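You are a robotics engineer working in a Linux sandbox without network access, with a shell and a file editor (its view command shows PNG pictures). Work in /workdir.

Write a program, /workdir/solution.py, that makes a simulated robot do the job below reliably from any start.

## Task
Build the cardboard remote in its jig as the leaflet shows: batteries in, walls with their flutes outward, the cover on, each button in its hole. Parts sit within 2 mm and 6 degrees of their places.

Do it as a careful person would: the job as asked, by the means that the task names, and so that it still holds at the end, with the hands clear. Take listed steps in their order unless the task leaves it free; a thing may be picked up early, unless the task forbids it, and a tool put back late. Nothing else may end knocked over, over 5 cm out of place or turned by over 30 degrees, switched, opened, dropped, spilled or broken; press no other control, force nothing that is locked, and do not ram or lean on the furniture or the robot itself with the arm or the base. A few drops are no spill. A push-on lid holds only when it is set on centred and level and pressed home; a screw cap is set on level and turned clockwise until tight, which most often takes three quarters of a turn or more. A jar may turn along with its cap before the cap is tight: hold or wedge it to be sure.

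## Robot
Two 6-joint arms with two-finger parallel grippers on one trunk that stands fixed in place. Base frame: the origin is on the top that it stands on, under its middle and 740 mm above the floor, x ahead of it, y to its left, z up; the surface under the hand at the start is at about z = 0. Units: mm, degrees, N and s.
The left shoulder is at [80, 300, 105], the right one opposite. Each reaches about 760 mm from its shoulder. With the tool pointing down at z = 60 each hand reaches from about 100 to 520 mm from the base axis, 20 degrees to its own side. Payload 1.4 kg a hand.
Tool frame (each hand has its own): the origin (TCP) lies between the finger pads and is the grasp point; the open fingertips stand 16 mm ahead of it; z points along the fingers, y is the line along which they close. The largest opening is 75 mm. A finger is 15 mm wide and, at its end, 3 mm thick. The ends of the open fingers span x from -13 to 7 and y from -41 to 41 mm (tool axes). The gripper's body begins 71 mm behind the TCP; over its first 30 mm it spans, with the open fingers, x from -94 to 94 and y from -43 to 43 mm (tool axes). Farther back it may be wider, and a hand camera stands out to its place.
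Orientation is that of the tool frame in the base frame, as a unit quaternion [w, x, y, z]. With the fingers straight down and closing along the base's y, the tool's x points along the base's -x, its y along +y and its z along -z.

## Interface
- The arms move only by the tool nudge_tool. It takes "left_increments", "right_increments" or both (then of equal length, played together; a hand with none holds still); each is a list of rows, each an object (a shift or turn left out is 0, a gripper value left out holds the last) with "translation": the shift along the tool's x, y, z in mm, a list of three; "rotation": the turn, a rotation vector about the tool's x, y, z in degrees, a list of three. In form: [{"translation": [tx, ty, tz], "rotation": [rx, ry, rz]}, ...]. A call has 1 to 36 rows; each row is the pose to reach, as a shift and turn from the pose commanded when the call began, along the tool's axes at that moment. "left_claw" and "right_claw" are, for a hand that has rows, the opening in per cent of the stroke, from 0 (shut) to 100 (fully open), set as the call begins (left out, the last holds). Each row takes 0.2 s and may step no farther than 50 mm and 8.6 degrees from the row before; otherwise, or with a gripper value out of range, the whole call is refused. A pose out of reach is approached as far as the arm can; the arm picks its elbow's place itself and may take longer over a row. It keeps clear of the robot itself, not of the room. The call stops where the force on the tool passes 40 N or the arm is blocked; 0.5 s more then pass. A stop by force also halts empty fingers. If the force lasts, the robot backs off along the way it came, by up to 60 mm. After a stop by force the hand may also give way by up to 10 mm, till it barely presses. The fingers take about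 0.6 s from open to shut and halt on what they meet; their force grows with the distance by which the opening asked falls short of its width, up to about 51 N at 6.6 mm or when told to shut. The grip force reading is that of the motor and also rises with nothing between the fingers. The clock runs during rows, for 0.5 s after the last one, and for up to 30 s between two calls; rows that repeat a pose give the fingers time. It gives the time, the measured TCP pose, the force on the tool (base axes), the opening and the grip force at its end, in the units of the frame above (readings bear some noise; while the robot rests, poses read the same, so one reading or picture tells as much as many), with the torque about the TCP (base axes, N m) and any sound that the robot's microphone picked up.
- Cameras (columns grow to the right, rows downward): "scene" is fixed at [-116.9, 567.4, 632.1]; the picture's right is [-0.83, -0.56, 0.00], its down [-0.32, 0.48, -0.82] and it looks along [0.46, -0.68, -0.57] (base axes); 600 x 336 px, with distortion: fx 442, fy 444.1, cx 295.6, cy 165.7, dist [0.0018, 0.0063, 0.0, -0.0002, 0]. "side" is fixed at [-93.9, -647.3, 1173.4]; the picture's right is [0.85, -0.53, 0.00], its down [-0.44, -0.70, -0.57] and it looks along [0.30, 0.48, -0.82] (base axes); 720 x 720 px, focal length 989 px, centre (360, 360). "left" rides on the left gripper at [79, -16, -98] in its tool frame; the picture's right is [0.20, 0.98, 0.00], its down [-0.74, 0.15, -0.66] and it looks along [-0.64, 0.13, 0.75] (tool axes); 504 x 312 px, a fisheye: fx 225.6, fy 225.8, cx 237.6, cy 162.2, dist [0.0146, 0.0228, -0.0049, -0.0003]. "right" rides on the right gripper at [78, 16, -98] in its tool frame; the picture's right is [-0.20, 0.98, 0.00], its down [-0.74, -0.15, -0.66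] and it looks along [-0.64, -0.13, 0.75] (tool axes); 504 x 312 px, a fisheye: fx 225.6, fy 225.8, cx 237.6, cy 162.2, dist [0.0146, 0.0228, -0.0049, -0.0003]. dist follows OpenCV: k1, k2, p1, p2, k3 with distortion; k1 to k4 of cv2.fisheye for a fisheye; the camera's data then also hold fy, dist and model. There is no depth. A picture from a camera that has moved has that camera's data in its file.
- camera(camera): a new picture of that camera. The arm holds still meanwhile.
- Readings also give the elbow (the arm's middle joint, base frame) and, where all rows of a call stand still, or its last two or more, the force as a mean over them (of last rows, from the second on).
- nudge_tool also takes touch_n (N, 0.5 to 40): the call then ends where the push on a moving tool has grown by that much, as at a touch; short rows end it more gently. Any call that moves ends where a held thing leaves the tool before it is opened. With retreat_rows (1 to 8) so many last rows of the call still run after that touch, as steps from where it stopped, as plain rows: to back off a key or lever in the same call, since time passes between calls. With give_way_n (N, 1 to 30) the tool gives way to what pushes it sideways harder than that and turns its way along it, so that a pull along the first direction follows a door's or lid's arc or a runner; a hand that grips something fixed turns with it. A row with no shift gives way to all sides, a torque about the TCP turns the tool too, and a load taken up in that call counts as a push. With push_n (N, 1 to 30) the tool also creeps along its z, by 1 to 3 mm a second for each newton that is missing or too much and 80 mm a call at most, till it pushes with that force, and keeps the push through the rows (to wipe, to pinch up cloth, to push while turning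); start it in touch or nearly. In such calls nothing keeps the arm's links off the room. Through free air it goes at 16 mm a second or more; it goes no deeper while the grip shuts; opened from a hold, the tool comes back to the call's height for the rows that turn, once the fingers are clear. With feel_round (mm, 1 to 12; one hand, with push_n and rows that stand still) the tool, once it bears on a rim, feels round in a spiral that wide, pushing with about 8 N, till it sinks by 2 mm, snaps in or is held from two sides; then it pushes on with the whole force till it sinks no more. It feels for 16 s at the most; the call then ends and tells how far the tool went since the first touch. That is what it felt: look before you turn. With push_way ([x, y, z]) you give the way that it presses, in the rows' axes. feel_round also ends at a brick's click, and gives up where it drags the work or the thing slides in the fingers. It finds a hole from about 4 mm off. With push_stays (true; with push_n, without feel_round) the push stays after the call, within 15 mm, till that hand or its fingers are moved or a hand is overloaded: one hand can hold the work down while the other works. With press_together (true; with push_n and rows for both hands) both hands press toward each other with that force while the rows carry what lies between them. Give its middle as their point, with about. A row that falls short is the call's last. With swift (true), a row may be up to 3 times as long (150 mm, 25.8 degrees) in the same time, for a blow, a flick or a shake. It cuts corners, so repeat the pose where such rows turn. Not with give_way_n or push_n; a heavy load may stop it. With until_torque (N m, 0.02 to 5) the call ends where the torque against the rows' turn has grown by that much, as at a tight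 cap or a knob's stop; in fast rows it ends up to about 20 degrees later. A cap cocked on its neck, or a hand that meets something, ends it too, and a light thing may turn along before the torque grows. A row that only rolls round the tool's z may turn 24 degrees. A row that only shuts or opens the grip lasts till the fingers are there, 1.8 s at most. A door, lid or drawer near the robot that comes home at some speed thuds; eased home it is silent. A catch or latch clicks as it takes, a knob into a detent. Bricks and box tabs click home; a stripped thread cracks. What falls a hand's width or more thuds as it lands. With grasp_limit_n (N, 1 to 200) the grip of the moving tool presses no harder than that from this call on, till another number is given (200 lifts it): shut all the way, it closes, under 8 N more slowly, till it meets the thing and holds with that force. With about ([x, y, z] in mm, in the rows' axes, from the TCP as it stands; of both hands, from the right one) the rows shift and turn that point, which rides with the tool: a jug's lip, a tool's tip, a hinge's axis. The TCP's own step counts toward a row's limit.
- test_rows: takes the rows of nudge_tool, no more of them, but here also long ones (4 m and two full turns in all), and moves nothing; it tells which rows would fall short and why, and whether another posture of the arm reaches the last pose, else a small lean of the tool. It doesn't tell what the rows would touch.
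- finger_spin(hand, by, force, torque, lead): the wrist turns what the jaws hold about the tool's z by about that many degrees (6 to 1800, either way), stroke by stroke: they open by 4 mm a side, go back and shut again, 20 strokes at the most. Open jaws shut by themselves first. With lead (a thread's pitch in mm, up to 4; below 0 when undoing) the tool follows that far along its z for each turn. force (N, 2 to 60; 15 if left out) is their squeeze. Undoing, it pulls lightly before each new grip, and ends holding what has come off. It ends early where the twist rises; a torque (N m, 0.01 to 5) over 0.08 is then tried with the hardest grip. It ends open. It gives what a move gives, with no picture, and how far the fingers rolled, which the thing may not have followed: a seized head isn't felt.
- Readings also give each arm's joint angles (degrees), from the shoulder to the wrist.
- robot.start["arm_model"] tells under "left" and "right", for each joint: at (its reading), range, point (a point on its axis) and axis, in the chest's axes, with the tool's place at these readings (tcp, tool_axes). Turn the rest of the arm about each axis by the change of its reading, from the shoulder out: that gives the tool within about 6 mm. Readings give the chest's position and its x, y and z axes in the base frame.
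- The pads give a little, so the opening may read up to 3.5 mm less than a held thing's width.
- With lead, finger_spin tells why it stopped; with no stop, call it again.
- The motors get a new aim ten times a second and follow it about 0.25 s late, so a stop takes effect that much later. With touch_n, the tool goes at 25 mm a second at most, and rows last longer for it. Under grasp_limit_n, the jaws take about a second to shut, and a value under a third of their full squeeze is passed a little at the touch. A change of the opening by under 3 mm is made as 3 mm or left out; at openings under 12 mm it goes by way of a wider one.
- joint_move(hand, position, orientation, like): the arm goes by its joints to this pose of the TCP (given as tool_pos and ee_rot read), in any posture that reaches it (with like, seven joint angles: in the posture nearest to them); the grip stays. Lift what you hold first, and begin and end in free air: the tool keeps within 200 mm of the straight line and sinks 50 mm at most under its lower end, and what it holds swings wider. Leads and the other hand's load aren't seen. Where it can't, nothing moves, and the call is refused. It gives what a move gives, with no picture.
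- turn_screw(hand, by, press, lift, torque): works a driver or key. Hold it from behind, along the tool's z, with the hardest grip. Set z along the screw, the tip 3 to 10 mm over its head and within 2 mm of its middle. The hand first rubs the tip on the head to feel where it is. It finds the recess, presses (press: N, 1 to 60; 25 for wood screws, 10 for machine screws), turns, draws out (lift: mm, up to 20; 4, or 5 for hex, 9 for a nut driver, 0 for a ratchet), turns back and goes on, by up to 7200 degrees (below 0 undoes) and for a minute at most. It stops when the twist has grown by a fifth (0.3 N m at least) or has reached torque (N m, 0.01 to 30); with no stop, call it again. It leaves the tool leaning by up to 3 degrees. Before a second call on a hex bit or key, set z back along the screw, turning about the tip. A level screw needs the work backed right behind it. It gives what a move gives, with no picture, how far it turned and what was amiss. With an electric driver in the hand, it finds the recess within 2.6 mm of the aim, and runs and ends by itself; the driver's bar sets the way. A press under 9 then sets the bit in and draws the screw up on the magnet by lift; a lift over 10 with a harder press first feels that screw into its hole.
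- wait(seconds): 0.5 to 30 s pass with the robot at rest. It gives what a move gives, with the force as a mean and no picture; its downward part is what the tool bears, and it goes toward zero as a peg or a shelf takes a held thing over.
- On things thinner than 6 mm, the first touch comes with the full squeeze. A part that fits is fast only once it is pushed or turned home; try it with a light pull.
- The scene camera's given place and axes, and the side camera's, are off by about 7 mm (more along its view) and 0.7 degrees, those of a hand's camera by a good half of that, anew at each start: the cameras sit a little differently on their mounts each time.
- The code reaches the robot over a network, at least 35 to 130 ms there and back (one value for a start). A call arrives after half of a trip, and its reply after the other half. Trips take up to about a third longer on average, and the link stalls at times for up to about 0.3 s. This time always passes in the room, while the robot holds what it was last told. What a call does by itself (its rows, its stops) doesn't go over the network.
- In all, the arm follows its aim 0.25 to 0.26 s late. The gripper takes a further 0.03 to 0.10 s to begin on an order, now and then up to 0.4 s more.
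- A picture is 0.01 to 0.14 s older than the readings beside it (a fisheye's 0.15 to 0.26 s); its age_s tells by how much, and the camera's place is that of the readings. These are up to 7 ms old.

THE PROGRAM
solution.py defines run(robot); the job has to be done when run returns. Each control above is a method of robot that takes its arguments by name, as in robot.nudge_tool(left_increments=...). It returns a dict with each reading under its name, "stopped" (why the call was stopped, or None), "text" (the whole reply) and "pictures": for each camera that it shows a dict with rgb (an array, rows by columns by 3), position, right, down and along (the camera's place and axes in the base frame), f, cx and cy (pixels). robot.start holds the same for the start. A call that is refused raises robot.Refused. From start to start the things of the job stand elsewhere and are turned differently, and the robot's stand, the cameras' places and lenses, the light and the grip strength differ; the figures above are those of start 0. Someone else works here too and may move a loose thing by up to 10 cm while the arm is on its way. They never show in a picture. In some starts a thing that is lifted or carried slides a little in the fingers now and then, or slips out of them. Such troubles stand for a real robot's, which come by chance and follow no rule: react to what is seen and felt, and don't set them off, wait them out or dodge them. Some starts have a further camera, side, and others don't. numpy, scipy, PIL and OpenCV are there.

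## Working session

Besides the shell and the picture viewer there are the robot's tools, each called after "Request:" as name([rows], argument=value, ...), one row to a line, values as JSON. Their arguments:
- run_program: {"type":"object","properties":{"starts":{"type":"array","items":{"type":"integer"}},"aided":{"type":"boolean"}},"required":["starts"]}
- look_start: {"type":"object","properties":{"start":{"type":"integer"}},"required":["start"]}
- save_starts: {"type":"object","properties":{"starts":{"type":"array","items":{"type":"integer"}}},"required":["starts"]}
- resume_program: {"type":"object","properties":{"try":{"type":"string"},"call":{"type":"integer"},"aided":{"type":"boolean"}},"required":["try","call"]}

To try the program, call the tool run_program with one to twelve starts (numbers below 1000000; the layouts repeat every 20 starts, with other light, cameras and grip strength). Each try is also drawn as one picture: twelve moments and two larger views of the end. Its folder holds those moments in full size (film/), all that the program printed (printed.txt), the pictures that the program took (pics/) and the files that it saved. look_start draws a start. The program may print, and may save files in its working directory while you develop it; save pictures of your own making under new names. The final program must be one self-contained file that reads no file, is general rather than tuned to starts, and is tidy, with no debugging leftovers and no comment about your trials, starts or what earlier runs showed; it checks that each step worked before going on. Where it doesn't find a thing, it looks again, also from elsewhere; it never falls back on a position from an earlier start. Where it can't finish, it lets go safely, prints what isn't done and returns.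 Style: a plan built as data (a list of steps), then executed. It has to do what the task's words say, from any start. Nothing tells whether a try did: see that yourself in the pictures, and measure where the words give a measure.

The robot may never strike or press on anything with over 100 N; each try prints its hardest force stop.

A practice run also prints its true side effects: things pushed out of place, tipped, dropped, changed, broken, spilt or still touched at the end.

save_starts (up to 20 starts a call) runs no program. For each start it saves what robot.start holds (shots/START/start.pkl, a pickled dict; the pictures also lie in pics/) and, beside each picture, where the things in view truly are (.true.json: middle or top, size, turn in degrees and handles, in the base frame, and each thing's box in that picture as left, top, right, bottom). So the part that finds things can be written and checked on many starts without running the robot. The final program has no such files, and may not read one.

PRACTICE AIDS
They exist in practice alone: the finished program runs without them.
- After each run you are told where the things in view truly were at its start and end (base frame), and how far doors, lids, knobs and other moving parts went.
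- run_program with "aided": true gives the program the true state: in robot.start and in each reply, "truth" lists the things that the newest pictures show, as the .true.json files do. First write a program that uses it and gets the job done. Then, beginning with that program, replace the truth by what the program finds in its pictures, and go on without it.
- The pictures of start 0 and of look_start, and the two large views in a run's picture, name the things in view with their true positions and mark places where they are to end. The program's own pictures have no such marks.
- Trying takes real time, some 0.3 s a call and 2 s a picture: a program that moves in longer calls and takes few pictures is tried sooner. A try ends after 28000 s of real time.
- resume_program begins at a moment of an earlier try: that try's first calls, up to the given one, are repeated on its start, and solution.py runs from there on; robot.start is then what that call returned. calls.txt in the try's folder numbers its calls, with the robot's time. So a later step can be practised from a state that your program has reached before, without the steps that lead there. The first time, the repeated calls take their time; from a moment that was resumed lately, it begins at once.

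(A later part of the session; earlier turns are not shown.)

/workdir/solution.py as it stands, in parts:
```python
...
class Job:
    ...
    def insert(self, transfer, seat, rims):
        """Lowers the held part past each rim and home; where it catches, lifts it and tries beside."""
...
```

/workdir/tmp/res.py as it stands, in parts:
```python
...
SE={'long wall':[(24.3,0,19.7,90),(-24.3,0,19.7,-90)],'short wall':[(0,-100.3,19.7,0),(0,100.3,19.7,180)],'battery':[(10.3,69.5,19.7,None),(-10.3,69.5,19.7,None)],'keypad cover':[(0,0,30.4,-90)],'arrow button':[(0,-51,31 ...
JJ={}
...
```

Request:
run_program(starts=[602,604,606,609,611,612,613,615,616,617])

```text
start 602: the program ran to its end; ended at 1047 s after 503 calls; force stops 0; side effects: none; picture: runs/031_start602/film.png
truly, at the start (base frame, mm): long wall middle [449.0, 280.0, 21.0], turned 90.0 degrees; long wall middle [384.0, 280.0, 21.0], turned -90.0 degrees; short wall middle [304.0, 295.0, 21.0], turned 0.0 degrees; short wall middle [304.0, 355.0, 21.0], turned 180.0 degrees; battery middle [324.0, 215.0, 16.0], turned -138.0 degrees; battery middle [276.0, 215.0, 16.0], turned -138.0 degrees; keypad cover middle [454.0, -190.0, 20.0], turned -90.0 degrees; round button middle [335.0, 108.0, 18.0], turned -85.0 degrees; round button middle [350.0, -206.0, 18.0], turned 68.0 degrees; arrow button middle [384.0, -155.0, 18.0], turned -140.0 degrees; square button middle [518.0, -185.0, 18.0], turned 122.0 degrees; square button middle [325.0, 146.0, 18.0], turned -82.0 degrees; square button middle [393.0, -235.0, 18.0], turned 32.0 degrees; square button middle [321.0, -45.0, 18.0], turned 61.0 degrees; bar button middle [359.0, -298.0, 18.0], turned 10.0 degrees; bar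 button middle [330.0, 53.0, 18.0], turned 52.0 degrees
truly, at the end (base frame, mm): long wall middle [414.0, 45.0, 20.0], turned 90.0 degrees; long wall middle [365.0, 44.0, 20.0], turned -90.0 degrees; short wall middle [389.0, -56.0, 20.0], turned 0.0 degrees; short wall middle [389.0, 145.0, 20.0], turned 180.0 degrees; battery middle [379.0, 114.0, 20.0], turned -109.0 degrees; battery middle [400.0, 113.0, 20.0], turned -180.0 degrees; keypad cover middle [389.0, 45.0, 30.0], turned -90.0 degrees; round button middle [400.0, -35.0, 31.0], turned -112.0 degrees; round button middle [378.0, -35.0, 31.0], turned 135.0 degrees; arrow button middle [389.0, -6.0, 31.0], turned -180.0 degrees; square button middle [400.0, 25.0, 31.0], turned 90.0 degrees; square button middle [378.0, 25.0, 31.0], turned -90.0 degrees; square button middle [400.0, 46.0, 31.0], turned 0.0 degrees; square button middle [378.0, 46.0, 31.0], turned 90.0 degrees; bar button middle [400.0, 74.0, 31.0], turned -90.0 degrees; bar button middle [378.0, 74.0, 31.0], turned 90.0 degrees
The cover does not sit well; putting it right.
The remote is built.

start 604: the program ran to its end; ended at 1095 s after 547 calls; force stops 0; side effects: none; picture: runs/031_start604/film.png
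truly, at the start (base frame, mm): long wall middle [449.0, 330.0, 21.0], turned 90.0 degrees; long wall middle [384.0, 330.0, 21.0], turned -90.0 degrees; short wall middle [304.0, 345.0, 21.0], turned 0.0 degrees; short wall middle [304.0, 405.0, 21.0], turned 180.0 degrees; battery middle [324.0, 265.0, 16.0], turned -142.0 degrees; battery middle [276.0, 265.0, 16.0], turned -142.0 degrees; keypad cover middle [454.0, -140.0, 20.0], turned -90.0 degrees; round button middle [299.0, 59.0, 18.0], turned 89.0 degrees; round button middle [513.0, -218.0, 18.0], turned -58.0 degrees; arrow button middle [371.0, -136.0, 18.0], turned -4.0 degrees; square button middle [393.0, -55.0, 18.0], turned -116.0 degrees; square button middle [338.0, 28.0, 18.0], turned 157.0 degrees; square button middle [514.0, -126.0, 18.0], turned -159.0 degrees; square button middle [324.0, 136.0, 18.0], turned -5.0 degrees; bar button middle [394.0, -181.0, 18.0], turned 92.0 degrees; bar button middle [363.0, -235.0, 18.0], turned 162.0 degrees
truly, at the end (base frame, mm): long wall middle [414.0, 95.0, 20.0], turned 90.0 degrees; long wall middle [365.0, 95.0, 20.0], turned -90.0 degrees; short wall middle [389.0, -5.0, 20.0], turned 0.0 degrees; short wall middle [389.0, 196.0, 20.0], turned -180.0 degrees; battery middle [379.0, 164.0, 20.0], turned -108.0 degrees; battery middle [399.0, 166.0, 20.0], turned -107.0 degrees; keypad cover middle [389.0, 95.0, 30.0], turned -90.0 degrees; round button middle [400.0, 15.0, 31.0], turned 66.0 degrees; round button middle [378.0, 15.0, 31.0], turned -22.0 degrees; arrow button middle [389.0, 44.0, 31.0], turned -90.0 degrees; square button middle [400.0, 75.0, 31.0], turned -180.0 degrees; square button middle [378.0, 75.0, 31.0], turned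 -180.0 degrees; square button middle [400.0, 96.0, 31.0], turned -180.0 degrees; square button middle [378.0, 96.0, 31.0], turned 0.0 degrees; bar button middle [400.0, 124.0, 31.0], turned 90.0 degrees; bar button middle [378.0, 124.0, 31.0], turned 90.0 degrees
The orange button: it is no longer where it was; looking again.
The remote is built.

start 606: the program ran to its end; ended at 1007 s after 482 calls; force stops 0; side effects: none; picture: runs/031_start606/film.png
truly, at the start (base frame, mm): long wall middle [449.0, 280.0, 21.0], turned 90.0 degrees; long wall middle [384.0, 280.0, 21.0], turned -90.0 degrees; short wall middle [304.0, 295.0, 21.0], turned 0.0 degrees; short wall middle [304.0, 355.0, 21.0], turned 180.0 degrees; battery middle [324.0, 215.0, 16.0], turned -134.0 degrees; battery middle [276.0, 215.0, 16.0], turned -134.0 degrees; keypad cover middle [454.0, -190.0, 20.0], turned -90.0 degrees; round button middle [325.0, 34.0, 18.0], turned 58.0 degrees; round button middle [296.0, -31.0, 18.0], turned -30.0 degrees; arrow button middle [340.0, -278.0, 18.0], turned -84.0 degrees; square button middle [382.0, -87.0, 18.0], turned 115.0 degrees; square button middle [298.0, 85.0, 18.0], turned 45.0 degrees; square button middle [399.0, -304.0, 18.0], turned 6.0 degrees; square button middle [309.0, -71.0, 18.0], turned 22.0 degrees; bar button middle [335.0, -191.0, 18.0], turned 64.0 degrees; bar button middle [318.0, -148.0, 18.0], turned -132.0 degrees
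truly, at the end (base frame, mm): long wall middle [413.0, 46.0, 20.0], turned 90.0 degrees; long wall middle [364.0, 45.0, 20.0], turned -90.0 degrees; short wall middle [389.0, -56.0, 20.0], turned 0.0 degrees; short wall middle [388.0, 145.0, 20.0], turned -180.0 degrees; battery middle [378.0, 114.0, 20.0], turned -180.0 degrees; battery middle [399.0, 114.0, 20.0], turned -106.0 degrees; keypad cover middle [389.0, 45.0, 30.0], turned -90.0 degrees; round button middle [400.0, -35.0, 31.0], turned 67.0 degrees; round button middle [378.0, -35.0, 31.0], turned 0.0 degrees; arrow button middle [389.0, -6.0, 31.0], turned -90.0 degrees; square button middle [400.0, 25.0, 31.0], turned 90.0 degrees; square button middle [378.0, 25.0, 31.0], turned 0.0 degrees; square button middle [400.0, 46.0, 31.0], turned 0.0 degrees; square button middle [378.0, 46.0, 31.0], turned 0.0 degrees; bar button middle [400.0, 74.0, 31.0], turned 90.0 degrees; bar button middle [378.0, 74.0, 31.0], turned -90.0 degrees
The cover does not sit well; putting it right.
The remote is built.

start 609: the program ran to its end; ended at 908 s after 454 calls; force stops 0; side effects: none; picture: runs/031_start609/film.png
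truly, at the start (base frame, mm): long wall middle [399.0, 230.0, 21.0], turned 90.0 degrees; long wall middle [334.0, 230.0, 21.0], turned -90.0 degrees; short wall middle [254.0, 245.0, 21.0], turned 0.0 degrees; short wall middle [254.0, 305.0, 21.0], turned 180.0 degrees; battery middle [274.0, 165.0, 16.0], turned -137.0 degrees; battery middle [226.0, 165.0, 16.0], turned -137.0 degrees; keypad cover middle [404.0, -240.0, 20.0], turned -90.0 degrees; round button middle [268.0, -92.0, 18.0], turned 26.0 degrees; round button middle [348.0, -353.0, 18.0], turned -100.0 degrees; arrow button middle [289.0, -323.0, 18.0], turned -113.0 degrees; square button middle [460.0, -230.0, 18.0], turned -156.0 degrees; square button middle [274.0, 33.0, 18.0], turned 94.0 degrees; square button middle [275.0, -247.0, 18.0], turned -169.0 degrees; square button middle [337.0, -324.0, 18.0], turned 177.0 degrees; bar button middle [269.0, -191.0, 18.0], turned 104.0 degrees; bar button middle [273.0, -11.0, 18.0], turned 19.0 degrees
truly, at the end (base frame, mm): long wall middle [364.0, -5.0, 20.0], turned 90.0 degrees; long wall middle [315.0, -5.0, 20.0], turned -90.0 degrees; short wall middle [339.0, -106.0, 20.0], turned 1.0 degrees; short wall middle [339.0, 96.0, 20.0], turned -180.0 degrees; keypad cover middle [339.0, -5.0, 30.0], turned -90.0 degrees; round button middle [350.0, -85.0, 31.0], turned 0.0 degrees; round button middle [328.0, -85.0, 31.0], turned -97.0 degrees; arrow button middle [339.0, -56.0, 31.0], turned -90.0 degrees; square button middle [350.0, -25.0, 31.0], turned 180.0 degrees; square button middle [328.0, -25.0, 31.0], turned 90.0 degrees; square button middle [350.0, -4.0, 31.0], turned -180.0 degrees; square button middle [328.0,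 -4.0, 31.0], turned -180.0 degrees; bar button middle [350.0, 24.0, 31.0], turned 90.0 degrees; bar button middle [328.0, 24.0, 31.0], turned -90.0 degrees; remote back middle [339.0, -5.0, 15.0], turned -90.0 degrees; remote board middle [319.0, -5.0, 10.0], turned -90.0 degrees
The blue button: it is no longer where it was; looking again.
The cover does not sit well; putting it right.
The remote is built.

start 611: the program ran to its end; ended at 923 s after 434 calls; force stops 0; side effects: none; picture: runs/031_start611/film.png
truly, at the start (base frame, mm): long wall middle [449.0, 180.0, 21.0], turned 90.0 degrees; long wall middle [384.0, 180.0, 21.0], turned -90.0 degrees; short wall middle [304.0, 195.0, 21.0], turned 0.0 degrees; short wall middle [304.0, 255.0, 21.0], turned 180.0 degrees; battery middle [324.0, 115.0, 16.0], turned -139.0 degrees; battery middle [276.0, 115.0, 16.0], turned -139.0 degrees; keypad cover middle [454.0, -290.0, 20.0], turned -90.0 degrees; round button middle [318.0, -369.0, 18.0], turned -90.0 degrees; round button middle [315.0, -105.0, 18.0], turned 175.0 degrees; arrow button middle [379.0, -253.0, 18.0], turned 119.0 degrees; square button middle [518.0, -308.0, 18.0], turned -53.0 degrees; square button middle [302.0, 11.0, 18.0], turned -83.0 degrees; square button middle [385.0, -335.0, 18.0], turned 135.0 degrees; square button middle [309.0, -58.0, 18.0], turned -127.0 degrees; bar button middle [373.0, -379.0, 18.0], turned -91.0 degrees; bar button middle [371.0, -294.0, 18.0], turned -170.0 degrees
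truly, at the end (base frame, mm): long wall middle [413.0, -54.0, 20.0], turned 90.0 degrees; long wall middle [364.0, -54.0, 20.0], turned -90.0 degrees; short wall middle [389.0, -155.0, 20.0], turned 0.0 degrees; short wall middle [389.0, 46.0, 20.0], turned 180.0 degrees; battery middle [400.0, 14.0, 20.0], turned 0.0 degrees; battery middle [379.0, 15.0, 20.0], turned -112.0 degrees; keypad cover middle [389.0, -55.0, 30.0], turned -90.0 degrees; round button middle [400.0, -135.0, 31.0], turned -90.0 degrees; round button middle [378.0, -135.0, 31.0], turned 136.0 degrees; arrow button middle [389.0, -106.0, 31.0], turned 90.0 degrees; square button middle [400.0, -75.0, 31.0], turned 0.0 degrees; square button middle [378.0, -75.0, 31.0], turned -90.0 degrees; square button middle [400.0, -54.0, 31.0], turned -180.0 degrees; square button middle [378.0, -54.0, 31.0], turned -180.0 degrees; bar button middle [400.0, -26.0, 31.0], turned -90.0 degrees; bar button middle [378.0, -26.0, 31.0], turned -90.0 degrees
The cover does not sit well; putting it right.
The remote is built.

start 612: the program ran to its end; ended at 856 s after 430 calls; force stops 0; side effects: none; picture: runs/031_start612/film.png
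truly, at the start (base frame, mm): long wall middle [399.0, 230.0, 21.0], turned 90.0 degrees; long wall middle [334.0, 230.0, 21.0], turned -90.0 degrees; short wall middle [254.0, 245.0, 21.0], turned 0.0 degrees; short wall middle [254.0, 305.0, 21.0], turned 180.0 degrees; battery middle [274.0, 165.0, 16.0], turned -137.0 degrees; battery middle [226.0, 165.0, 16.0], turned -137.0 degrees; keypad cover middle [404.0, -240.0, 20.0], turned -90.0 degrees; round button middle [266.0, -10.0, 18.0], turned 170.0 degrees; round button middle [272.0, -108.0, 18.0], turned -134.0 degrees; arrow button middle [290.0, -339.0, 18.0], turned 25.0 degrees; square button middle [351.0, -283.0, 18.0], turned -9.0 degrees; square button middle [295.0, -167.0, 18.0], turned -132.0 degrees; square button middle [457.0, -309.0, 18.0], turned -156.0 degrees; square button middle [354.0, -221.0, 18.0], turned -70.0 degrees; bar button middle [275.0, -235.0, 18.0], turned -104.0 degrees; bar button middle [244.0, -145.0, 18.0], turned -157.0 degrees
truly, at the end (base frame, mm): long wall middle [364.0, -5.0, 20.0], turned 90.0 degrees; long wall middle [314.0, -5.0, 20.0], turned -90.0 degrees; short wall middle [339.0, -106.0, 20.0], turned 0.0 degrees; short wall middle [339.0, 96.0, 20.0], turned -180.0 degrees; battery middle [329.0, 64.0, 20.0], turned -93.0 degrees; battery middle [349.0, 64.0, 20.0], turned -93.0 degrees; keypad cover middle [338.0, -5.0, 30.0], turned -90.0 degrees; round button middle [350.0, -85.0, 31.0], turned 113.0 degrees; round button middle [327.0, -85.0, 31.0], turned -157.0 degrees; arrow button middle [338.0, -56.0, 31.0], turned 90.0 degrees; square button middle [349.0, -25.0, 31.0], turned 0.0 degrees; square button middle [327.0, -25.0, 31.0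], turned -90.0 degrees; square button middle [349.0, -4.0, 31.0], turned -180.0 degrees; square button middle [327.0, -4.0, 31.0], turned -90.0 degrees; bar button middle [349.0, 24.0, 31.0], turned -90.0 degrees; bar button middle [327.0, 24.0, 31.0], turned -90.0 degrees
The cover does not sit well; putting it right.
The remote is built.

start 613: the program ran to its end; ended at 834 s after 391 calls; force stops 0; side effects: none; picture: runs/031_start613/film.png
truly, at the start (base frame, mm): long wall middle [399.0, 230.0, 21.0], turned 90.0 degrees; long wall middle [334.0, 230.0, 21.0], turned -90.0 degrees; short wall middle [254.0, 245.0, 21.0], turned 0.0 degrees; short wall middle [254.0, 305.0, 21.0], turned -180.0 degrees; battery middle [274.0, 165.0, 16.0], turned -136.0 degrees; battery middle [226.0, 165.0, 16.0], turned -136.0 degrees; keypad cover middle [404.0, -240.0, 20.0], turned -90.0 degrees; round button middle [309.0, -214.0, 18.0], turned -21.0 degrees; round button middle [299.0, -327.0, 18.0], turned -83.0 degrees; arrow button middle [264.0, -325.0, 18.0], turned -90.0 degrees; square button middle [463.0, -303.0, 18.0], turned -73.0 degrees; square button middle [272.0, -15.0, 18.0], turned -94.0 degrees; square button middle [352.0, -309.0, 18.0], turned -70.0 degrees; square button middle [297.0, -180.0, 18.0], turned 170.0 degrees; bar button middle [307.0, -138.0, 18.0], turned -43.0 degrees; bar button middle [246.0, 23.0, 18.0], turned 164.0 degrees
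truly, at the end (base frame, mm): long wall middle [364.0, -4.0, 20.0], turned 90.0 degrees; long wall middle [314.0, -5.0, 20.0], turned -90.0 degrees; short wall middle [340.0, -105.0, 20.0], turned 0.0 degrees; short wall middle [339.0, 96.0, 20.0], turned -180.0 degrees; battery middle [349.0, 64.0, 20.0], turned -108.0 degrees; keypad cover middle [339.0, -5.0, 30.0], turned -89.0 degrees; round button middle [351.0, -85.0, 31.0], turned -22.0 degrees; round button middle [329.0, -85.0, 31.0], turned -89.0 degrees; arrow button middle [339.0, -56.0, 31.0], turned -89.0 degrees; square button middle [350.0, -25.0, 31.0], turned -89.0 degrees; square button middle [328.0, -26.0, 31.0], turned -89.0 degrees; square button middle [350.0, -4.0, 31.0], turned -89.0 degrees; square button middle [328.0, -5.0, 31.0], turned -179.0 degrees; bar button middle [350.0, 24.0, 31.0], turned -89.0 degrees; bar button middle [328.0, 23.0, 31.0], turned 91.0 degrees; remote back middle [339.0, -5.0, 15.0], turned -90.0 degrees
The remote is built.

start 615: the program ran to its end; ended at 1077 s after 523 calls; force stops 0; side effects: none; picture: runs/031_start615/film.png
truly, at the start (base frame, mm): long wall middle [399.0, 230.0, 21.0], turned 90.0 degrees; long wall middle [334.0, 230.0, 21.0], turned -90.0 degrees; short wall middle [254.0, 245.0, 21.0], turned 0.0 degrees; short wall middle [254.0, 305.0, 21.0], turned -180.0 degrees; battery middle [274.0, 165.0, 16.0], turned -141.0 degrees; battery middle [226.0, 165.0, 16.0], turned -141.0 degrees; keypad cover middle [404.0, -240.0, 20.0], turned -90.0 degrees; round button middle [348.0, -349.0, 18.0], turned 36.0 degrees; round button middle [299.0, -310.0, 18.0], turned -4.0 degrees; arrow button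 middle [264.0, -325.0, 18.0], turned -90.0 degrees; square button middle [313.0, -162.0, 18.0], turned -25.0 degrees; square button middle [290.0, -114.0, 18.0], turned -173.0 degrees; square button middle [296.0, -227.0, 18.0], turned 33.0 degrees; square button middle [352.0, -237.0, 18.0], turned 67.0 degrees; bar button middle [270.0, -283.0, 18.0], turned 4.0 degrees; bar button middle [465.0, -255.0, 18.0], turned 112.0 degrees
truly, at the end (base frame, mm): long wall middle [364.0, -5.0, 20.0], turned 90.0 degrees; long wall middle [314.0, -6.0, 20.0], turned -90.0 degrees; short wall middle [339.0, -106.0, 20.0], turned 0.0 degrees; short wall middle [339.0, 95.0, 20.0], turned 180.0 degrees; battery middle [329.0, 63.0, 20.0], turned -180.0 degrees; battery middle [349.0, 64.0, 20.0], turned -180.0 degrees; keypad cover middle [339.0, -5.0, 30.0], turned -90.0 degrees; round button middle [349.0, -85.0, 31.0], turned 45.0 degrees; round button middle [327.0, -85.0, 31.0], turned -22.0 degrees; arrow button middle [338.0, -56.0, 31.0], turned -90.0 degrees; square button middle [349.0, -25.0, 31.0], turned 0.0 degrees; square button middle [327.0, -25.0, 31.0], turned -180.0 degrees; square button middle [349.0, -4.0, 31.0], turned 0.0 degrees; square button middle [327.0, -4.0, 31.0], turned 90.0 degrees; bar button middle [327.0, 24.0, 31.0], turned 90.0 degrees; bar button middle [349.0, 24.0, 31.0], turned 90.0 degrees
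The white round button: it is no longer where it was; looking again.
The cover does not sit well; putting it right.
The remote is built.

start 616: the program ran to its end; ended at 1161 s after 541 calls; force stops 0; side effects: none; picture: runs/031_start616/film.png
truly, at the start (base frame, mm): long wall middle [449.0, 330.0, 21.0], turned 90.0 degrees; long wall middle [384.0, 330.0, 21.0], turned -90.0 degrees; short wall middle [304.0, 345.0, 21.0], turned 0.0 degrees; short wall middle [304.0, 405.0, 21.0], turned 180.0 degrees; battery middle [324.0, 265.0, 16.0], turned -139.0 degrees; battery middle [276.0, 265.0, 16.0], turned -140.0 degrees; keypad cover middle [454.0, -140.0, 20.0], turned -90.0 degrees; round button middle [343.0, -172.0, 18.0], turned 161.0 degrees; round button middle [312.0, -102.0, 18.0], turned 143.0 degrees; arrow button middle [324.0, -238.0, 18.0], turned -118.0 degrees; square button middle [308.0, -68.0, 18.0], turned 150.0 degrees; square button middle [384.0, -225.0, 18.0], turned -21.0 degrees; square button middle [343.0, -62.0, 18.0], turned -76.0 degrees; square button middle [295.0, -139.0, 18.0], turned 92.0 degrees; bar button middle [511.0, -162.0, 18.0], turned -92.0 degrees; bar button middle [352.0, -130.0, 18.0], turned -128.0 degrees
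truly, at the end (base frame, mm): long wall middle [413.0, 95.0, 20.0], turned 90.0 degrees; long wall middle [364.0, 95.0, 20.0], turned -90.0 degrees; short wall middle [389.0, -6.0, 20.0], turned 0.0 degrees; short wall middle [389.0, 195.0, 20.0], turned 180.0 degrees; battery middle [379.0, 165.0, 20.0], turned -106.0 degrees; battery middle [399.0, 163.0, 20.0], turned -2.0 degrees; keypad cover middle [389.0, 95.0, 30.0], turned -90.0 degrees; round button middle [400.0, 15.0, 31.0], turned 113.0 degrees; round button middle [378.0, 15.0, 31.0], turned 45.0 degrees; arrow button middle [389.0, 44.0, 31.0], turned -180.0 degrees; square button middle [400.0, 75.0, 31.0], turned 90.0 degrees; square button middle [378.0, 75.0, 31.0], turned 0.0 degrees; square button middle [400.0, 96.0, 31.0], turned 0.0 degrees; square button middle [378.0, 96.0, 31.0], turned 180.0 degrees; bar button middle [400.0, 124.0, 31.0], turned -90.0 degrees; bar button middle [378.0, 124.0, 31.0], turned 90.0 degrees
The far bar button: it is no longer where it was; looking again.
The cover does not sit well; putting it right.
The remote is built.

start 617: the program ran to its end; ended at 890 s after 429 calls; force stops 0; side effects: none; picture: runs/031_start617/film.png
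truly, at the start (base frame, mm): long wall middle [449.0, 180.0, 21.0], turned 90.0 degrees; long wall middle [384.0, 180.0, 21.0], turned -90.0 degrees; short wall middle [304.0, 195.0, 21.0], turned 0.0 degrees; short wall middle [304.0, 255.0, 21.0], turned 180.0 degrees; battery middle [324.0, 115.0, 16.0], turned -129.0 degrees; battery middle [276.0, 115.0, 16.0], turned -129.0 degrees; keypad cover middle [454.0, -290.0, 20.0], turned -90.0 degrees; round button middle [301.0, 36.0, 18.0], turned 151.0 degrees; round button middle [333.0, -3.0, 18.0], turned 176.0 degrees; arrow button middle [307.0, -122.0, 18.0], turned -19.0 degrees; square button middle [343.0, -253.0, 18.0], turned 83.0 degrees; square button middle [391.0, -375.0, 18.0], turned -47.0 degrees; square button middle [307.0, -192.0, 18.0], turned 44.0 degrees; square button middle [323.0, 66.0, 18.0], turned 158.0 degrees; bar button middle [324.0, -353.0, 18.0], turned 101.0 degrees; bar button middle [354.0, -218.0, 18.0], turned -84.0 degrees
truly, at the end (base frame, mm): long wall middle [414.0, -54.0, 20.0], turned 90.0 degrees; long wall middle [365.0, -55.0, 20.0], turned -90.0 degrees; short wall middle [389.0, -155.0, 20.0], turned 0.0 degrees; short wall middle [389.0, 46.0, 20.0], turned -180.0 degrees; battery middle [379.0, 14.0, 20.0], turned -180.0 degrees; battery middle [400.0, 14.0, 20.0], turned 0.0 degrees; keypad cover middle [389.0, -55.0, 30.0], turned -90.0 degrees; round button middle [400.0, -135.0, 31.0], turned 90.0 degrees; round button middle [378.0, -135.0, 31.0], turned 180.0 degrees; arrow button middle [389.0, -106.0, 31.0], turned 0.0 degrees; square button middle [400.0, -75.0, 31.0], turned 90.0 degrees; square button middle [378.0, -75.0, 31.0], turned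 0.0 degrees; square button middle [400.0, -54.0, 31.0], turned 90.0 degrees; square button middle [378.0, -54.0, 31.0], turned -180.0 degrees; bar button middle [400.0, -26.0, 31.0], turned 90.0 degrees; bar button middle [378.0, -26.0, 31.0], turned -90.0 degrees
The cover does not sit well; putting it right.
The remote is built.
```

```bash
cd /workdir
python tmp/fin.py 031 5; ls runs/031_start602 | head -20; cat runs/031_start602/printed.txt | head; cat tmp/fin.py
cat > tmp/t71.py <<'E'
import numpy as np,sys
sys.path.insert(0,'tmp')
from res import JJ,SE
# L long wall, S short wall, B battery, C cover, R round, A arrow, Q square, X bar : x,y,z,yaw as reported
D={602:"L414,45,20,90 L365,44,20,-90 S389,-56,20,0 S389,145,20,180 B379,114,20,0 B400,113,20,0 C389,45,30,-90 R400,-35,31,0 R378,-35,31,0 A389,-6,31,-180 Q400,25,31,90 Q378,25,31,-90 Q400,46,31,0 Q378,46,31,90 X400,74,31,-90 X378,74,31,90",
604:"L414,95,20,90 L365,95,20,-90 S389,-5,20,0 S389,196,20,-180 B379,164,20,0 B399,166,20,0 C389,95,30,-90 R400,15,31,0 R378,15,31,0 A389,44,31,-90 Q400,75,31,-180 Q378,75,31,-180 Q400,96,31,-180 Q378,96,31,0 X400,124,31,90 X378,124,31,90",
606:"L413,46,20,90 L364,45,20,-90 S389,-56,20,0 S388,145,20,-180 B378,114,20,0 B399,114,20,0 C389,45,30,-90 R400,-35,31,0 R378,-35,31,0 A389,-6,31,-90 Q400,25,31,90 Q378,25,31,0 Q400,46,31,0 Q378,46,31,0 X400,74,31,90 X378,74,31,-90",
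609:"L364,-5,20,90 L315,-5,20,-90 S339,-106,20,1 S339,96,20,-180 C339,-5,30,-90 R350,-85,31,0 R328,-85,31,0 A339,-56,31,-90 Q350,-25,31,180 Q328,-25,31,90 Q350,-4,31,-180 Q328,-4,31,-180 X350,24,31,90 X328,24,31,-90",
611:"L413,-54,20,90 L364,-54,20,-90 S389,-155,20,0 S389,46,20,180 B400,14,20,0 B379,15,20,0 C389,-55,30,-90 R400,-135,31,0 R378,-135,31,0 A389,-106,31,90 Q400,-75,31,0 Q378,-75,31,-90 Q400,-54,31,-180 Q378,-54,31,-180 X400,-26,31,-90 X378,-26,31,-90",
612:"L364,-5,20,90 L314,-5,20,-90 S339,-106,20,0 S339,96,20,-180 B329,64,20,0 B349,64,20,0 C338,-5,30,-90 R350,-85,31,0 R327,-85,31,0 A338,-56,31,90 Q349,-25,31,0 Q327,-25,31,-90 Q349,-4,31,-180 Q327,-4,31,-90 X349,24,31,-90 X327,24,31,-90",
613:"L364,-4,20,90 L314,-5,20,-90 S340,-105,20,0 S339,96,20,-180 B349,64,20,0 C339,-5,30,-89 R351,-85,31,0 R329,-85,31,0 A339,-56,31,-89 Q350,-25,31,-89 Q328,-26,31,-89 Q350,-4,31,-89 Q328,-5,31,-179 X350,24,31,-89 X328,23,31,91",
615:"L364,-5,20,90 L314,-6,20,-90 S339,-106,20,0 S339,95,20,180 B329,63,20,0 B349,64,20,0 C339,-5,30,-90 R349,-85,31,0 R327,-85,31,0 A338,-56,31,-90 Q349,-25,31,0 Q327,-25,31,-180 Q349,-4,31,0 Q327,-4,31,90 X327,24,31,90 X349,24,31,90",
616:"L413,95,20,90 L364,95,20,-90 S389,-6,20,0 S389,195,20,180 B379,165,20,0 B399,163,20,0 C389,95,30,-90 R400,15,31,0 R378,15,31,0 A389,44,31,-180 Q400,75,31,90 Q378,75,31,0 Q400,96,31,0 Q378,96,31,180 X400,124,31,-90 X378,124,31,90",
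617:"L414,-54,20,90 L365,-55,20,-90 S389,-155,20,0 S389,46,20,-180 B379,14,20,0 B400,14,20,0 C389,-55,30,-90 R400,-135,31,0 R378,-135,31,0 A389,-106,31,0 Q400,-75,31,90 Q378,-75,31,0 Q400,-54,31,90 Q378,-54,31,-180 X400,-26,31,90 X378,-26,31,-90"}
N=dict(L='long wall',S='short wall',B='battery',C='keypad cover',R='round button',A='arrow button',Q='square button',X='bar button')
for s,t in D.items():
    w={};wy=0
    for e in t.split():
        v=np.array(eval(e[1:]),float); n=N[e[0]]
        d,se=min((np.linalg.norm(v[:3]-JJ[s%20]-q[:3]),q) for q in SE[n]); w[e[0]]=max(w.get(e[0],0),round(float(d),1))
        per={'A':90,'Q':90,'X':180}.get(e[0],360)
        if se[3] is not None: wy=max(wy,abs((v[3]-se[3]+per/2)%per-per/2))
    print(s,len(t.split()),w,'yaw',wy)
E
python tmp/t71.py
```

```text
calls.txt
film
film.png
pics
printed.txt
solution.py
The cover does not sit well; putting it right.
The remote is built.
import sys,glob,cv2,numpy as np
ims=[]
for R in sorted(glob.glob('/workdir/runs/'+sys.argv[1]+'*')):
    im=cv2.imread(sorted(glob.glob(R+'/pics/*.png'))[-int(sys.argv[2])])[:, 60:450].copy(); cv2.putText(im,R[-3:],(2,14),0,0.55,(0,255,255),1); ims.append(im)
while len(ims)%4: ims.append(ims[0]*0)
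cv2.imwrite('/workdir/tmp/b.png',np.vstack([np.hstack(ims[i:i+4]) for i in range(0,len(ims),4)]))
602 16 {'L': 1.1, 'S': 0.8, 'B': 1.7, 'C': 0.4, 'R': 0.2, 'A': 0, 'Q': 0, 'X': 0} yaw 0
604 16 {'L': 0.8, 'S': 0.8, 'B': 1.6, 'C': 0.4, 'R': 0.2, 'A': 0, 'Q': 0, 'X': 0} yaw 0
606 16 {'L': 1.1, 'S': 1.1, 'B': 0.9, 'C': 0.4, 'R': 0.2, 'A': 0, 'Q': 0, 'X': 0} yaw 0
609 14 {'L': 0.8, 'S': 0.8, 'C': 0.4, 'R': 0.2, 'A': 0, 'Q': 0, 'X': 0} yaw 1.0
611 16 {'L': 1.3, 'S': 0.8, 'B': 0.9, 'C': 0.4, 'R': 0.2, 'A': 0, 'Q': 0, 'X': 0} yaw 0
612 16 {'L': 0.8, 'S': 0.8, 'B': 0.7, 'C': 1.1, 'R': 1.0, 'A': 1.0, 'Q': 1.0, 'X': 1.0} yaw 0
613 15 {'L': 1.3, 'S': 1.1, 'B': 0.7, 'C': 0.4, 'R': 1.0, 'A': 0, 'Q': 1.0, 'X': 1.0} yaw 1.0
615 16 {'L': 1.3, 'S': 0.8, 'B': 1.6, 'C': 0.4, 'R': 1.0, 'A': 1.0, 'Q': 1.0, 'X': 1.0} yaw 0
616 16 {'L': 0.8, 'S': 0.8, 'B': 1.6, 'C': 0.4, 'R': 0.2, 'A': 0, 'Q': 0, 'X': 0} yaw 0
617 16 {'L': 1.3, 'S': 0.8, 'B': 0.9, 'C': 0.4, 'R': 0.2, 'A': 0, 'Q': 0, 'X': 0} yaw 0
```

View /workdir/tmp/b.png

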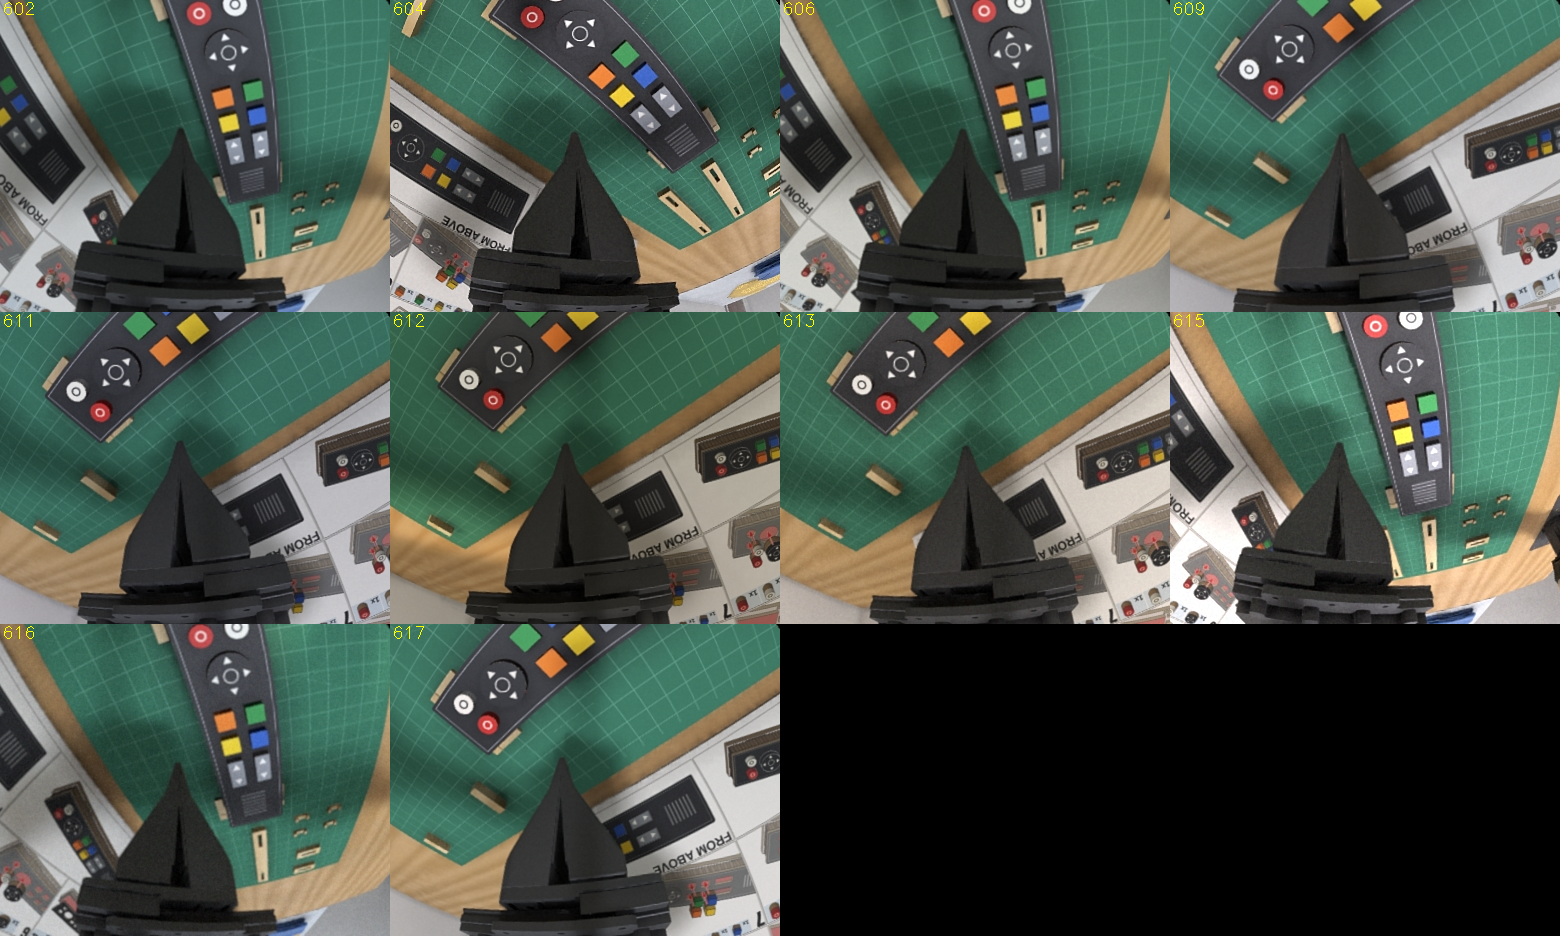

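```bash
cd /workdir && cat tmp/pv.py; ls runs/031_start609/pics | tail -24 | tr '\n' ' '; head -c 600 runs/031_start609/calls.txt; python - <<'E'
import glob,cv2,numpy as np
ims=[]
for s in (609,611,612,613,617):
    P=sorted(glob.glob(f'/workdir/runs/031_start{s}/pics/*.png'))
    im=cv2.imread(P[-7])[:, 60:450].copy(); cv2.putText(im,str(s),(2,14),0,0.55,(0,255,255),1); ims.append(im)
ims.append(ims[0]*0)
cv2.imwrite('/workdir/tmp/b.png',np.vstack([np.hstack(ims[i:i+3]) for i in (0,3)]))
E
```

```text
import sys,glob,cv2,numpy as np
# pv.py RUN t0 t1 step cols scale : program's pictures between two times
R=glob.glob('/workdir/runs/'+sys.argv[1])[0]; t0,t1,step,cols=map(int,sys.argv[2:6]); sc=float(sys.argv[6])
C=[l.split() for l in open(R+'/calls.txt') if 'camera' in l]; P=sorted(p for p in glob.glob(R+'/pics/*.png') if '/000_' not in p)
P=P[-len(C):]; ims=[]
for c,p in [(c,p) for c,p in zip(C,P) if t0<=float(c[1])<=t1][::step]:
    im=cv2.resize(cv2.imread(p),None,fx=sc,fy=sc,interpolation=cv2.INTER_AREA); cv2.putText(im,f'{c[0]} {c[1]}s',(2,12),0,0.45,(0,255,255),1); ims.append(im)
while len(ims)%cols: ims.append(ims[0]*0)
cv2.imwrite('/workdir/tmp/a.png',np.vstack([np.hstack(ims[i:i+cols]) for i in range(0,len(ims),cols)])); print(len(C),len(P),len(ims))
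476_right.json 476_right.png 478_right.json 478_right.png 480_right.json 480_right.png 482_right.json 482_right.png 488_right.json 488_right.png 490_right.json 490_right.png 492_right.json 492_right.png 494_right.json 494_right.png 496_right.json 496_right.png 498_right.json 498_right.png 500_right.json 500_right.png 502_right.json 502_right.png 1 0.8 s joint_move
2 0.8 s camera
3 3.0 s nudge_tool
4 3.1 s camera
5 4.3 s nudge_tool
6 4.3 s camera
7 6.8 s nudge_tool
8 6.8 s camera
9 9.2 s nudge_tool
10 9.3 s camera
11 13.0 s nudge_tool
12 13.0 s camera
13 15.3 s nudge_tool
14 15.3 s camera
15 17.1 s wait
16 17.2 s camera
17 20.8 s nudge_tool
18 20.9 s camera
19 24.4 s nudge_tool
20 24.4 s camera
21 26.3 s nudge_tool
22 26.3 s camera
23 26.5 s test_rows
24 26.5 s test_rows
25 28.1 s nudge_tool
26 28.1 s camera
27 28.3 s test_rows
28 33.3 s nudge_tool
29 33.3 s camera
30 36.4 s nudge_tool
31 37.1 s joint_move
32 37.2 s camera
33 39.4 s nu
```

View /workdir/tmp/b.png

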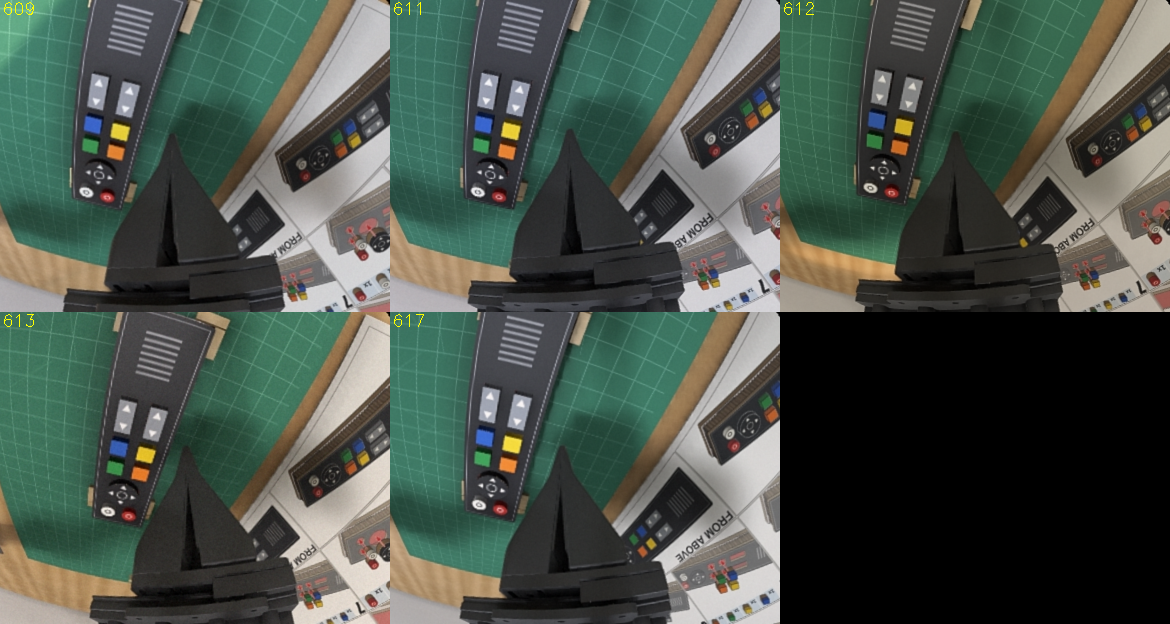

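View /workdir/runs/031_start609/film.png

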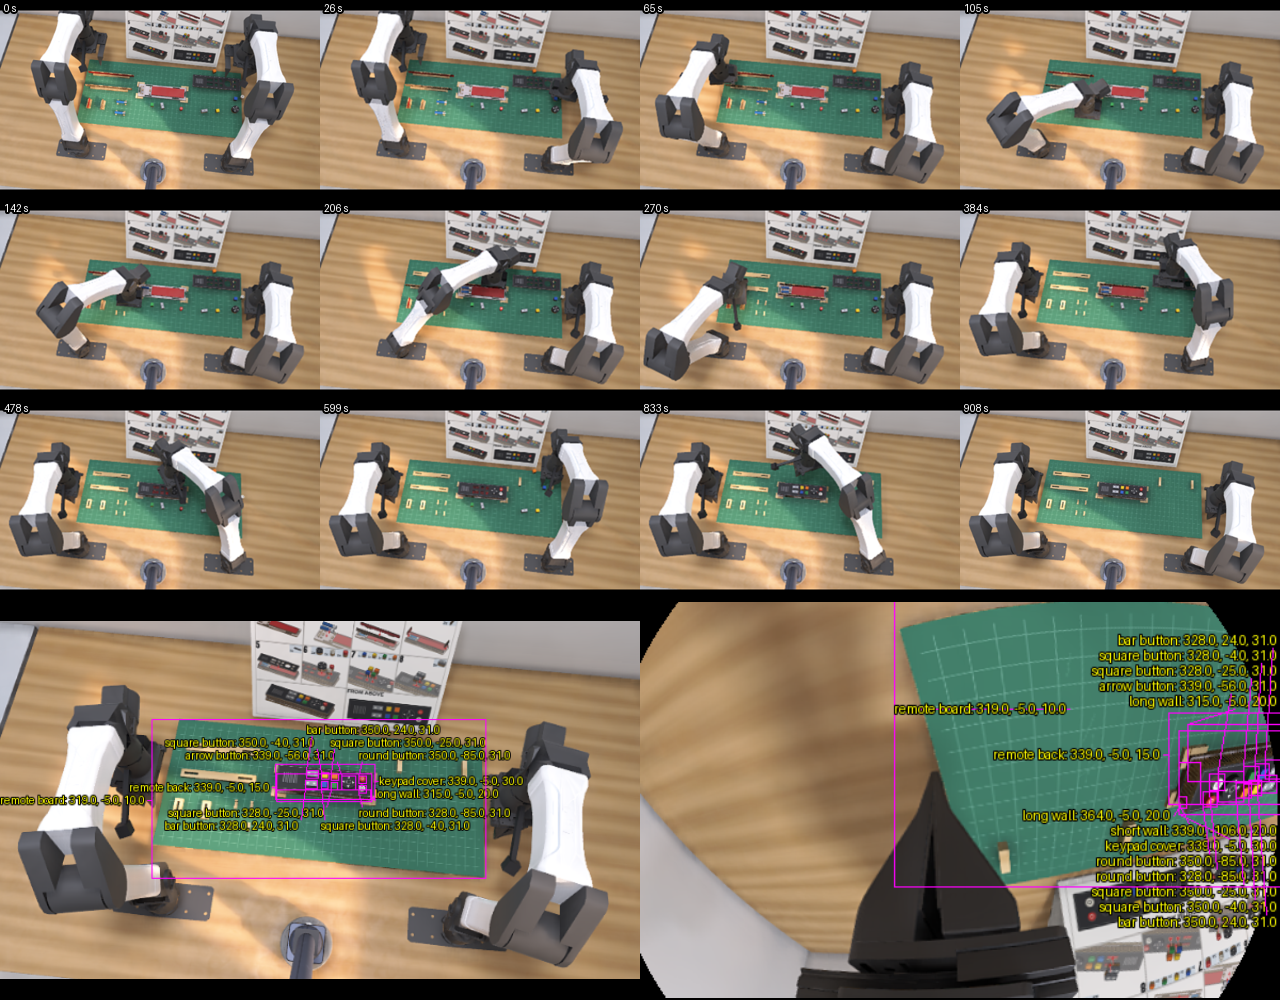

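```bash
cd /workdir
python tmp/pv.py 031_start609 325 382 1 5 0.6; cp tmp/a.png tmp/c.png; python tmp/pv.py 031_start613 310 375 1 5 0.6
python - <<'E'
import cv2,numpy as np
cv2.imwrite('/workdir/tmp/b.png',np.vstack([cv2.imread('/workdir/tmp/c.png'),cv2.imread('/workdir/tmp/a.png')]))
E
md5sum solution.py final_v4.py runs/031_start609/solution.py
```

```text
175 175 15
149 149 15
faea92631d3cfe5a729d9010b008cd1b  solution.py
faea92631d3cfe5a729d9010b008cd1b  final_v4.py
faea92631d3cfe5a729d9010b008cd1b  runs/031_start609/solution.py
```

View /workdir/tmp/b.png

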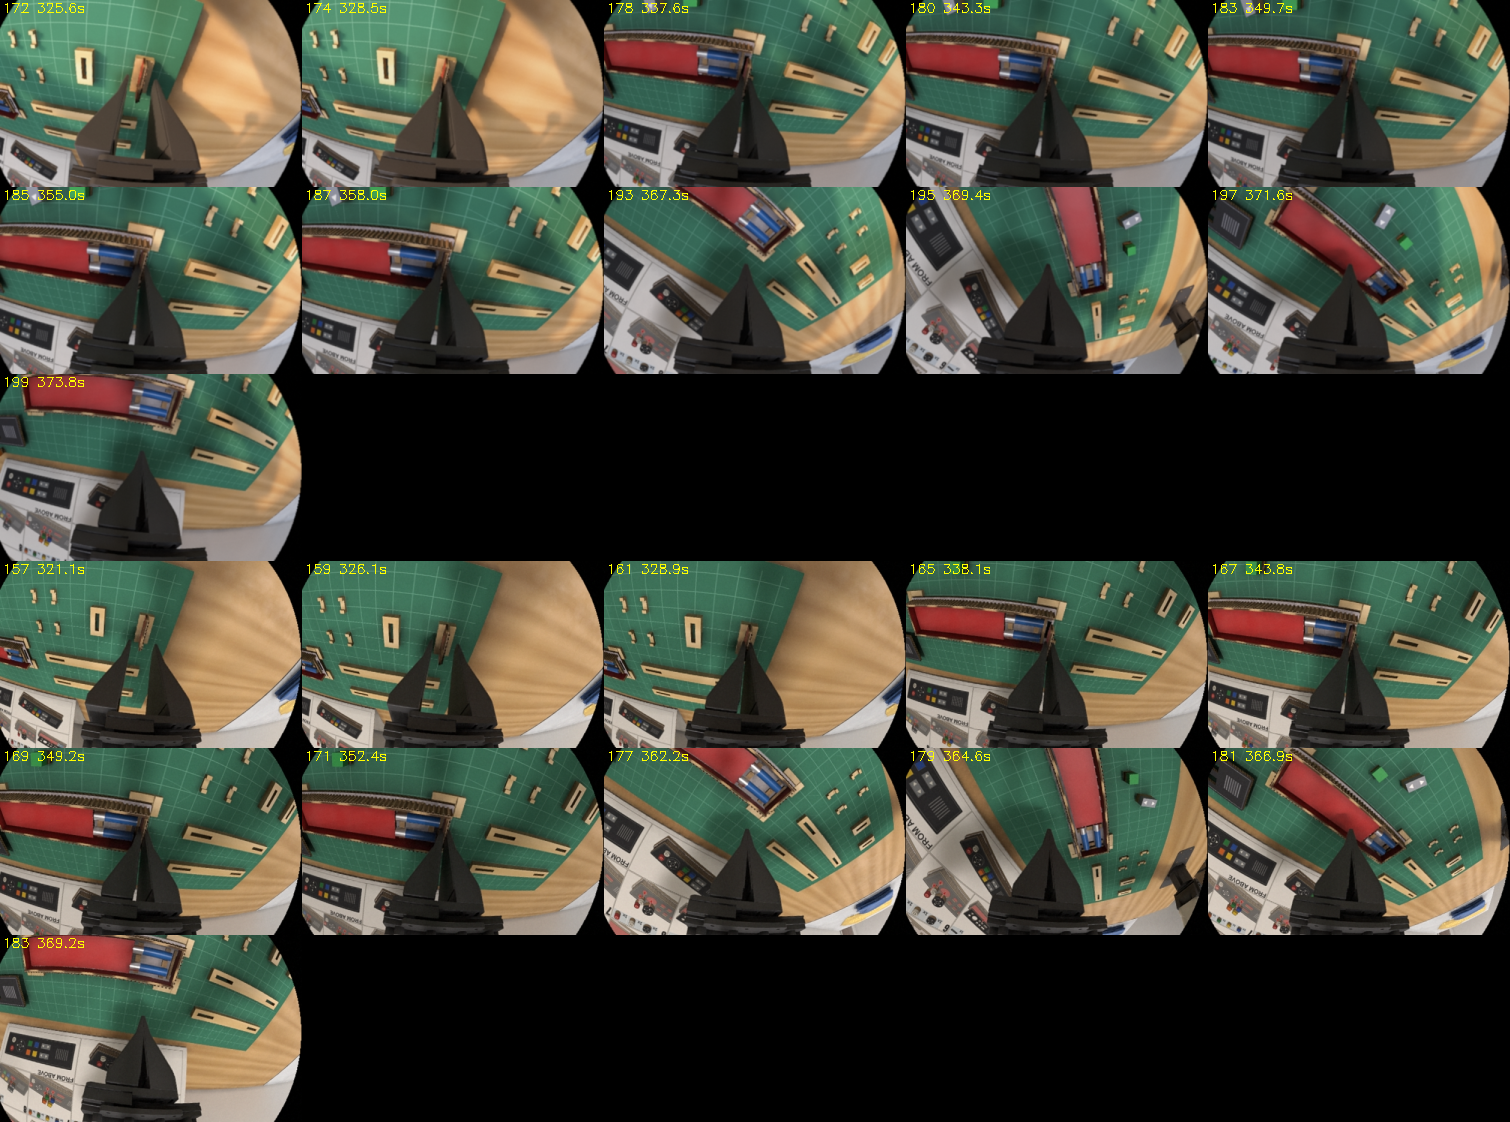

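```bash
cd /workdir && grep -n "#" solution.py | grep -v "\-\-" | cut -c1-170; echo; grep -n -i "truth\|pickle\|debug\|trial\|layout\|TODO\|open(\|imwrite\|sleep" solution.py; grep -n "^import\|^from" solution.py; python -m pyflakes solution.py 2>&1 | head; cat runs/031_*/printed.txt | sort | uniq -c
```

```text
248:# A finger's outline in the tool's frame, y counted from its pad: the back edge, the tip, the outer front edge.
253:# Its sections: z, the back edge's x, the pad's y and the outer face's y.
347:# Each colour as log(red / green) and log(blue / green), under light in which the mat has the first one.
600:        self.held = None  # its pose in the frame of the tool that took it last
827:# Swinging the joints' aims to and fro by this much frees them from their friction while the tool hardly moves.
832:SWAY = 3.5  # a picture that is farther than this from the readings may have been taken while the arm still swayed
833:FOLDED = 122.0  # the elbow's angle beyond which the hand can meet its own arm
851:        # The joints' fixed offsets, their offsets near this posture, the links' sag, and the base's shift and yaw.
856:        self.droop = np.zeros(6)  # how far from their aims the joints come to rest in free air
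1140:# Room kept behind and outside each of the fingers' sections.
1146:    headings: tuple  # the hand's headings in the part's frame
1147:    spots: tuple  # the points of the part that may lie between the pads
1149:    rim: float  # the height over its seat at which it can catch on the seat's rim
1150:    release: float  # the height over its seat at which it is let go
1170:    take: np.ndarray  # the tool's pose as it takes the thing
1171:    goal: np.ndarray  # the thing's pose as it is let go
1318:# Where the left hand looks from (x, y, z, heading); the right hand mirrors it.
1323:# Sideways offsets at which a part that has caught on a rim is tried again.
1325:# Sides from which parts are looked at; for each, the camera's possible offsets from right above.
1777:                faulty = [LID]  # a cover that lies askew hides the walls
1838:# Each step: what it is called, the action, and the action's arguments.

8:import contextlib
9:import functools
10:import itertools
11:from typing import NamedTuple
13:import cv2
14:import numpy as np
15:from scipy import ndimage
16:from scipy.spatial.transform import Rotation
python3.13: No module named pyflakes
      1 The blue button: it is no longer where it was; looking again.
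      8 The cover does not sit well; putting it right.
      1 The far bar button: it is no longer where it was; looking again.
      1 The orange button: it is no longer where it was; looking again.
     10 The remote is built.
      1 The white round button: it is no longer where it was; looking again.grep: warning: stray \ before -
```

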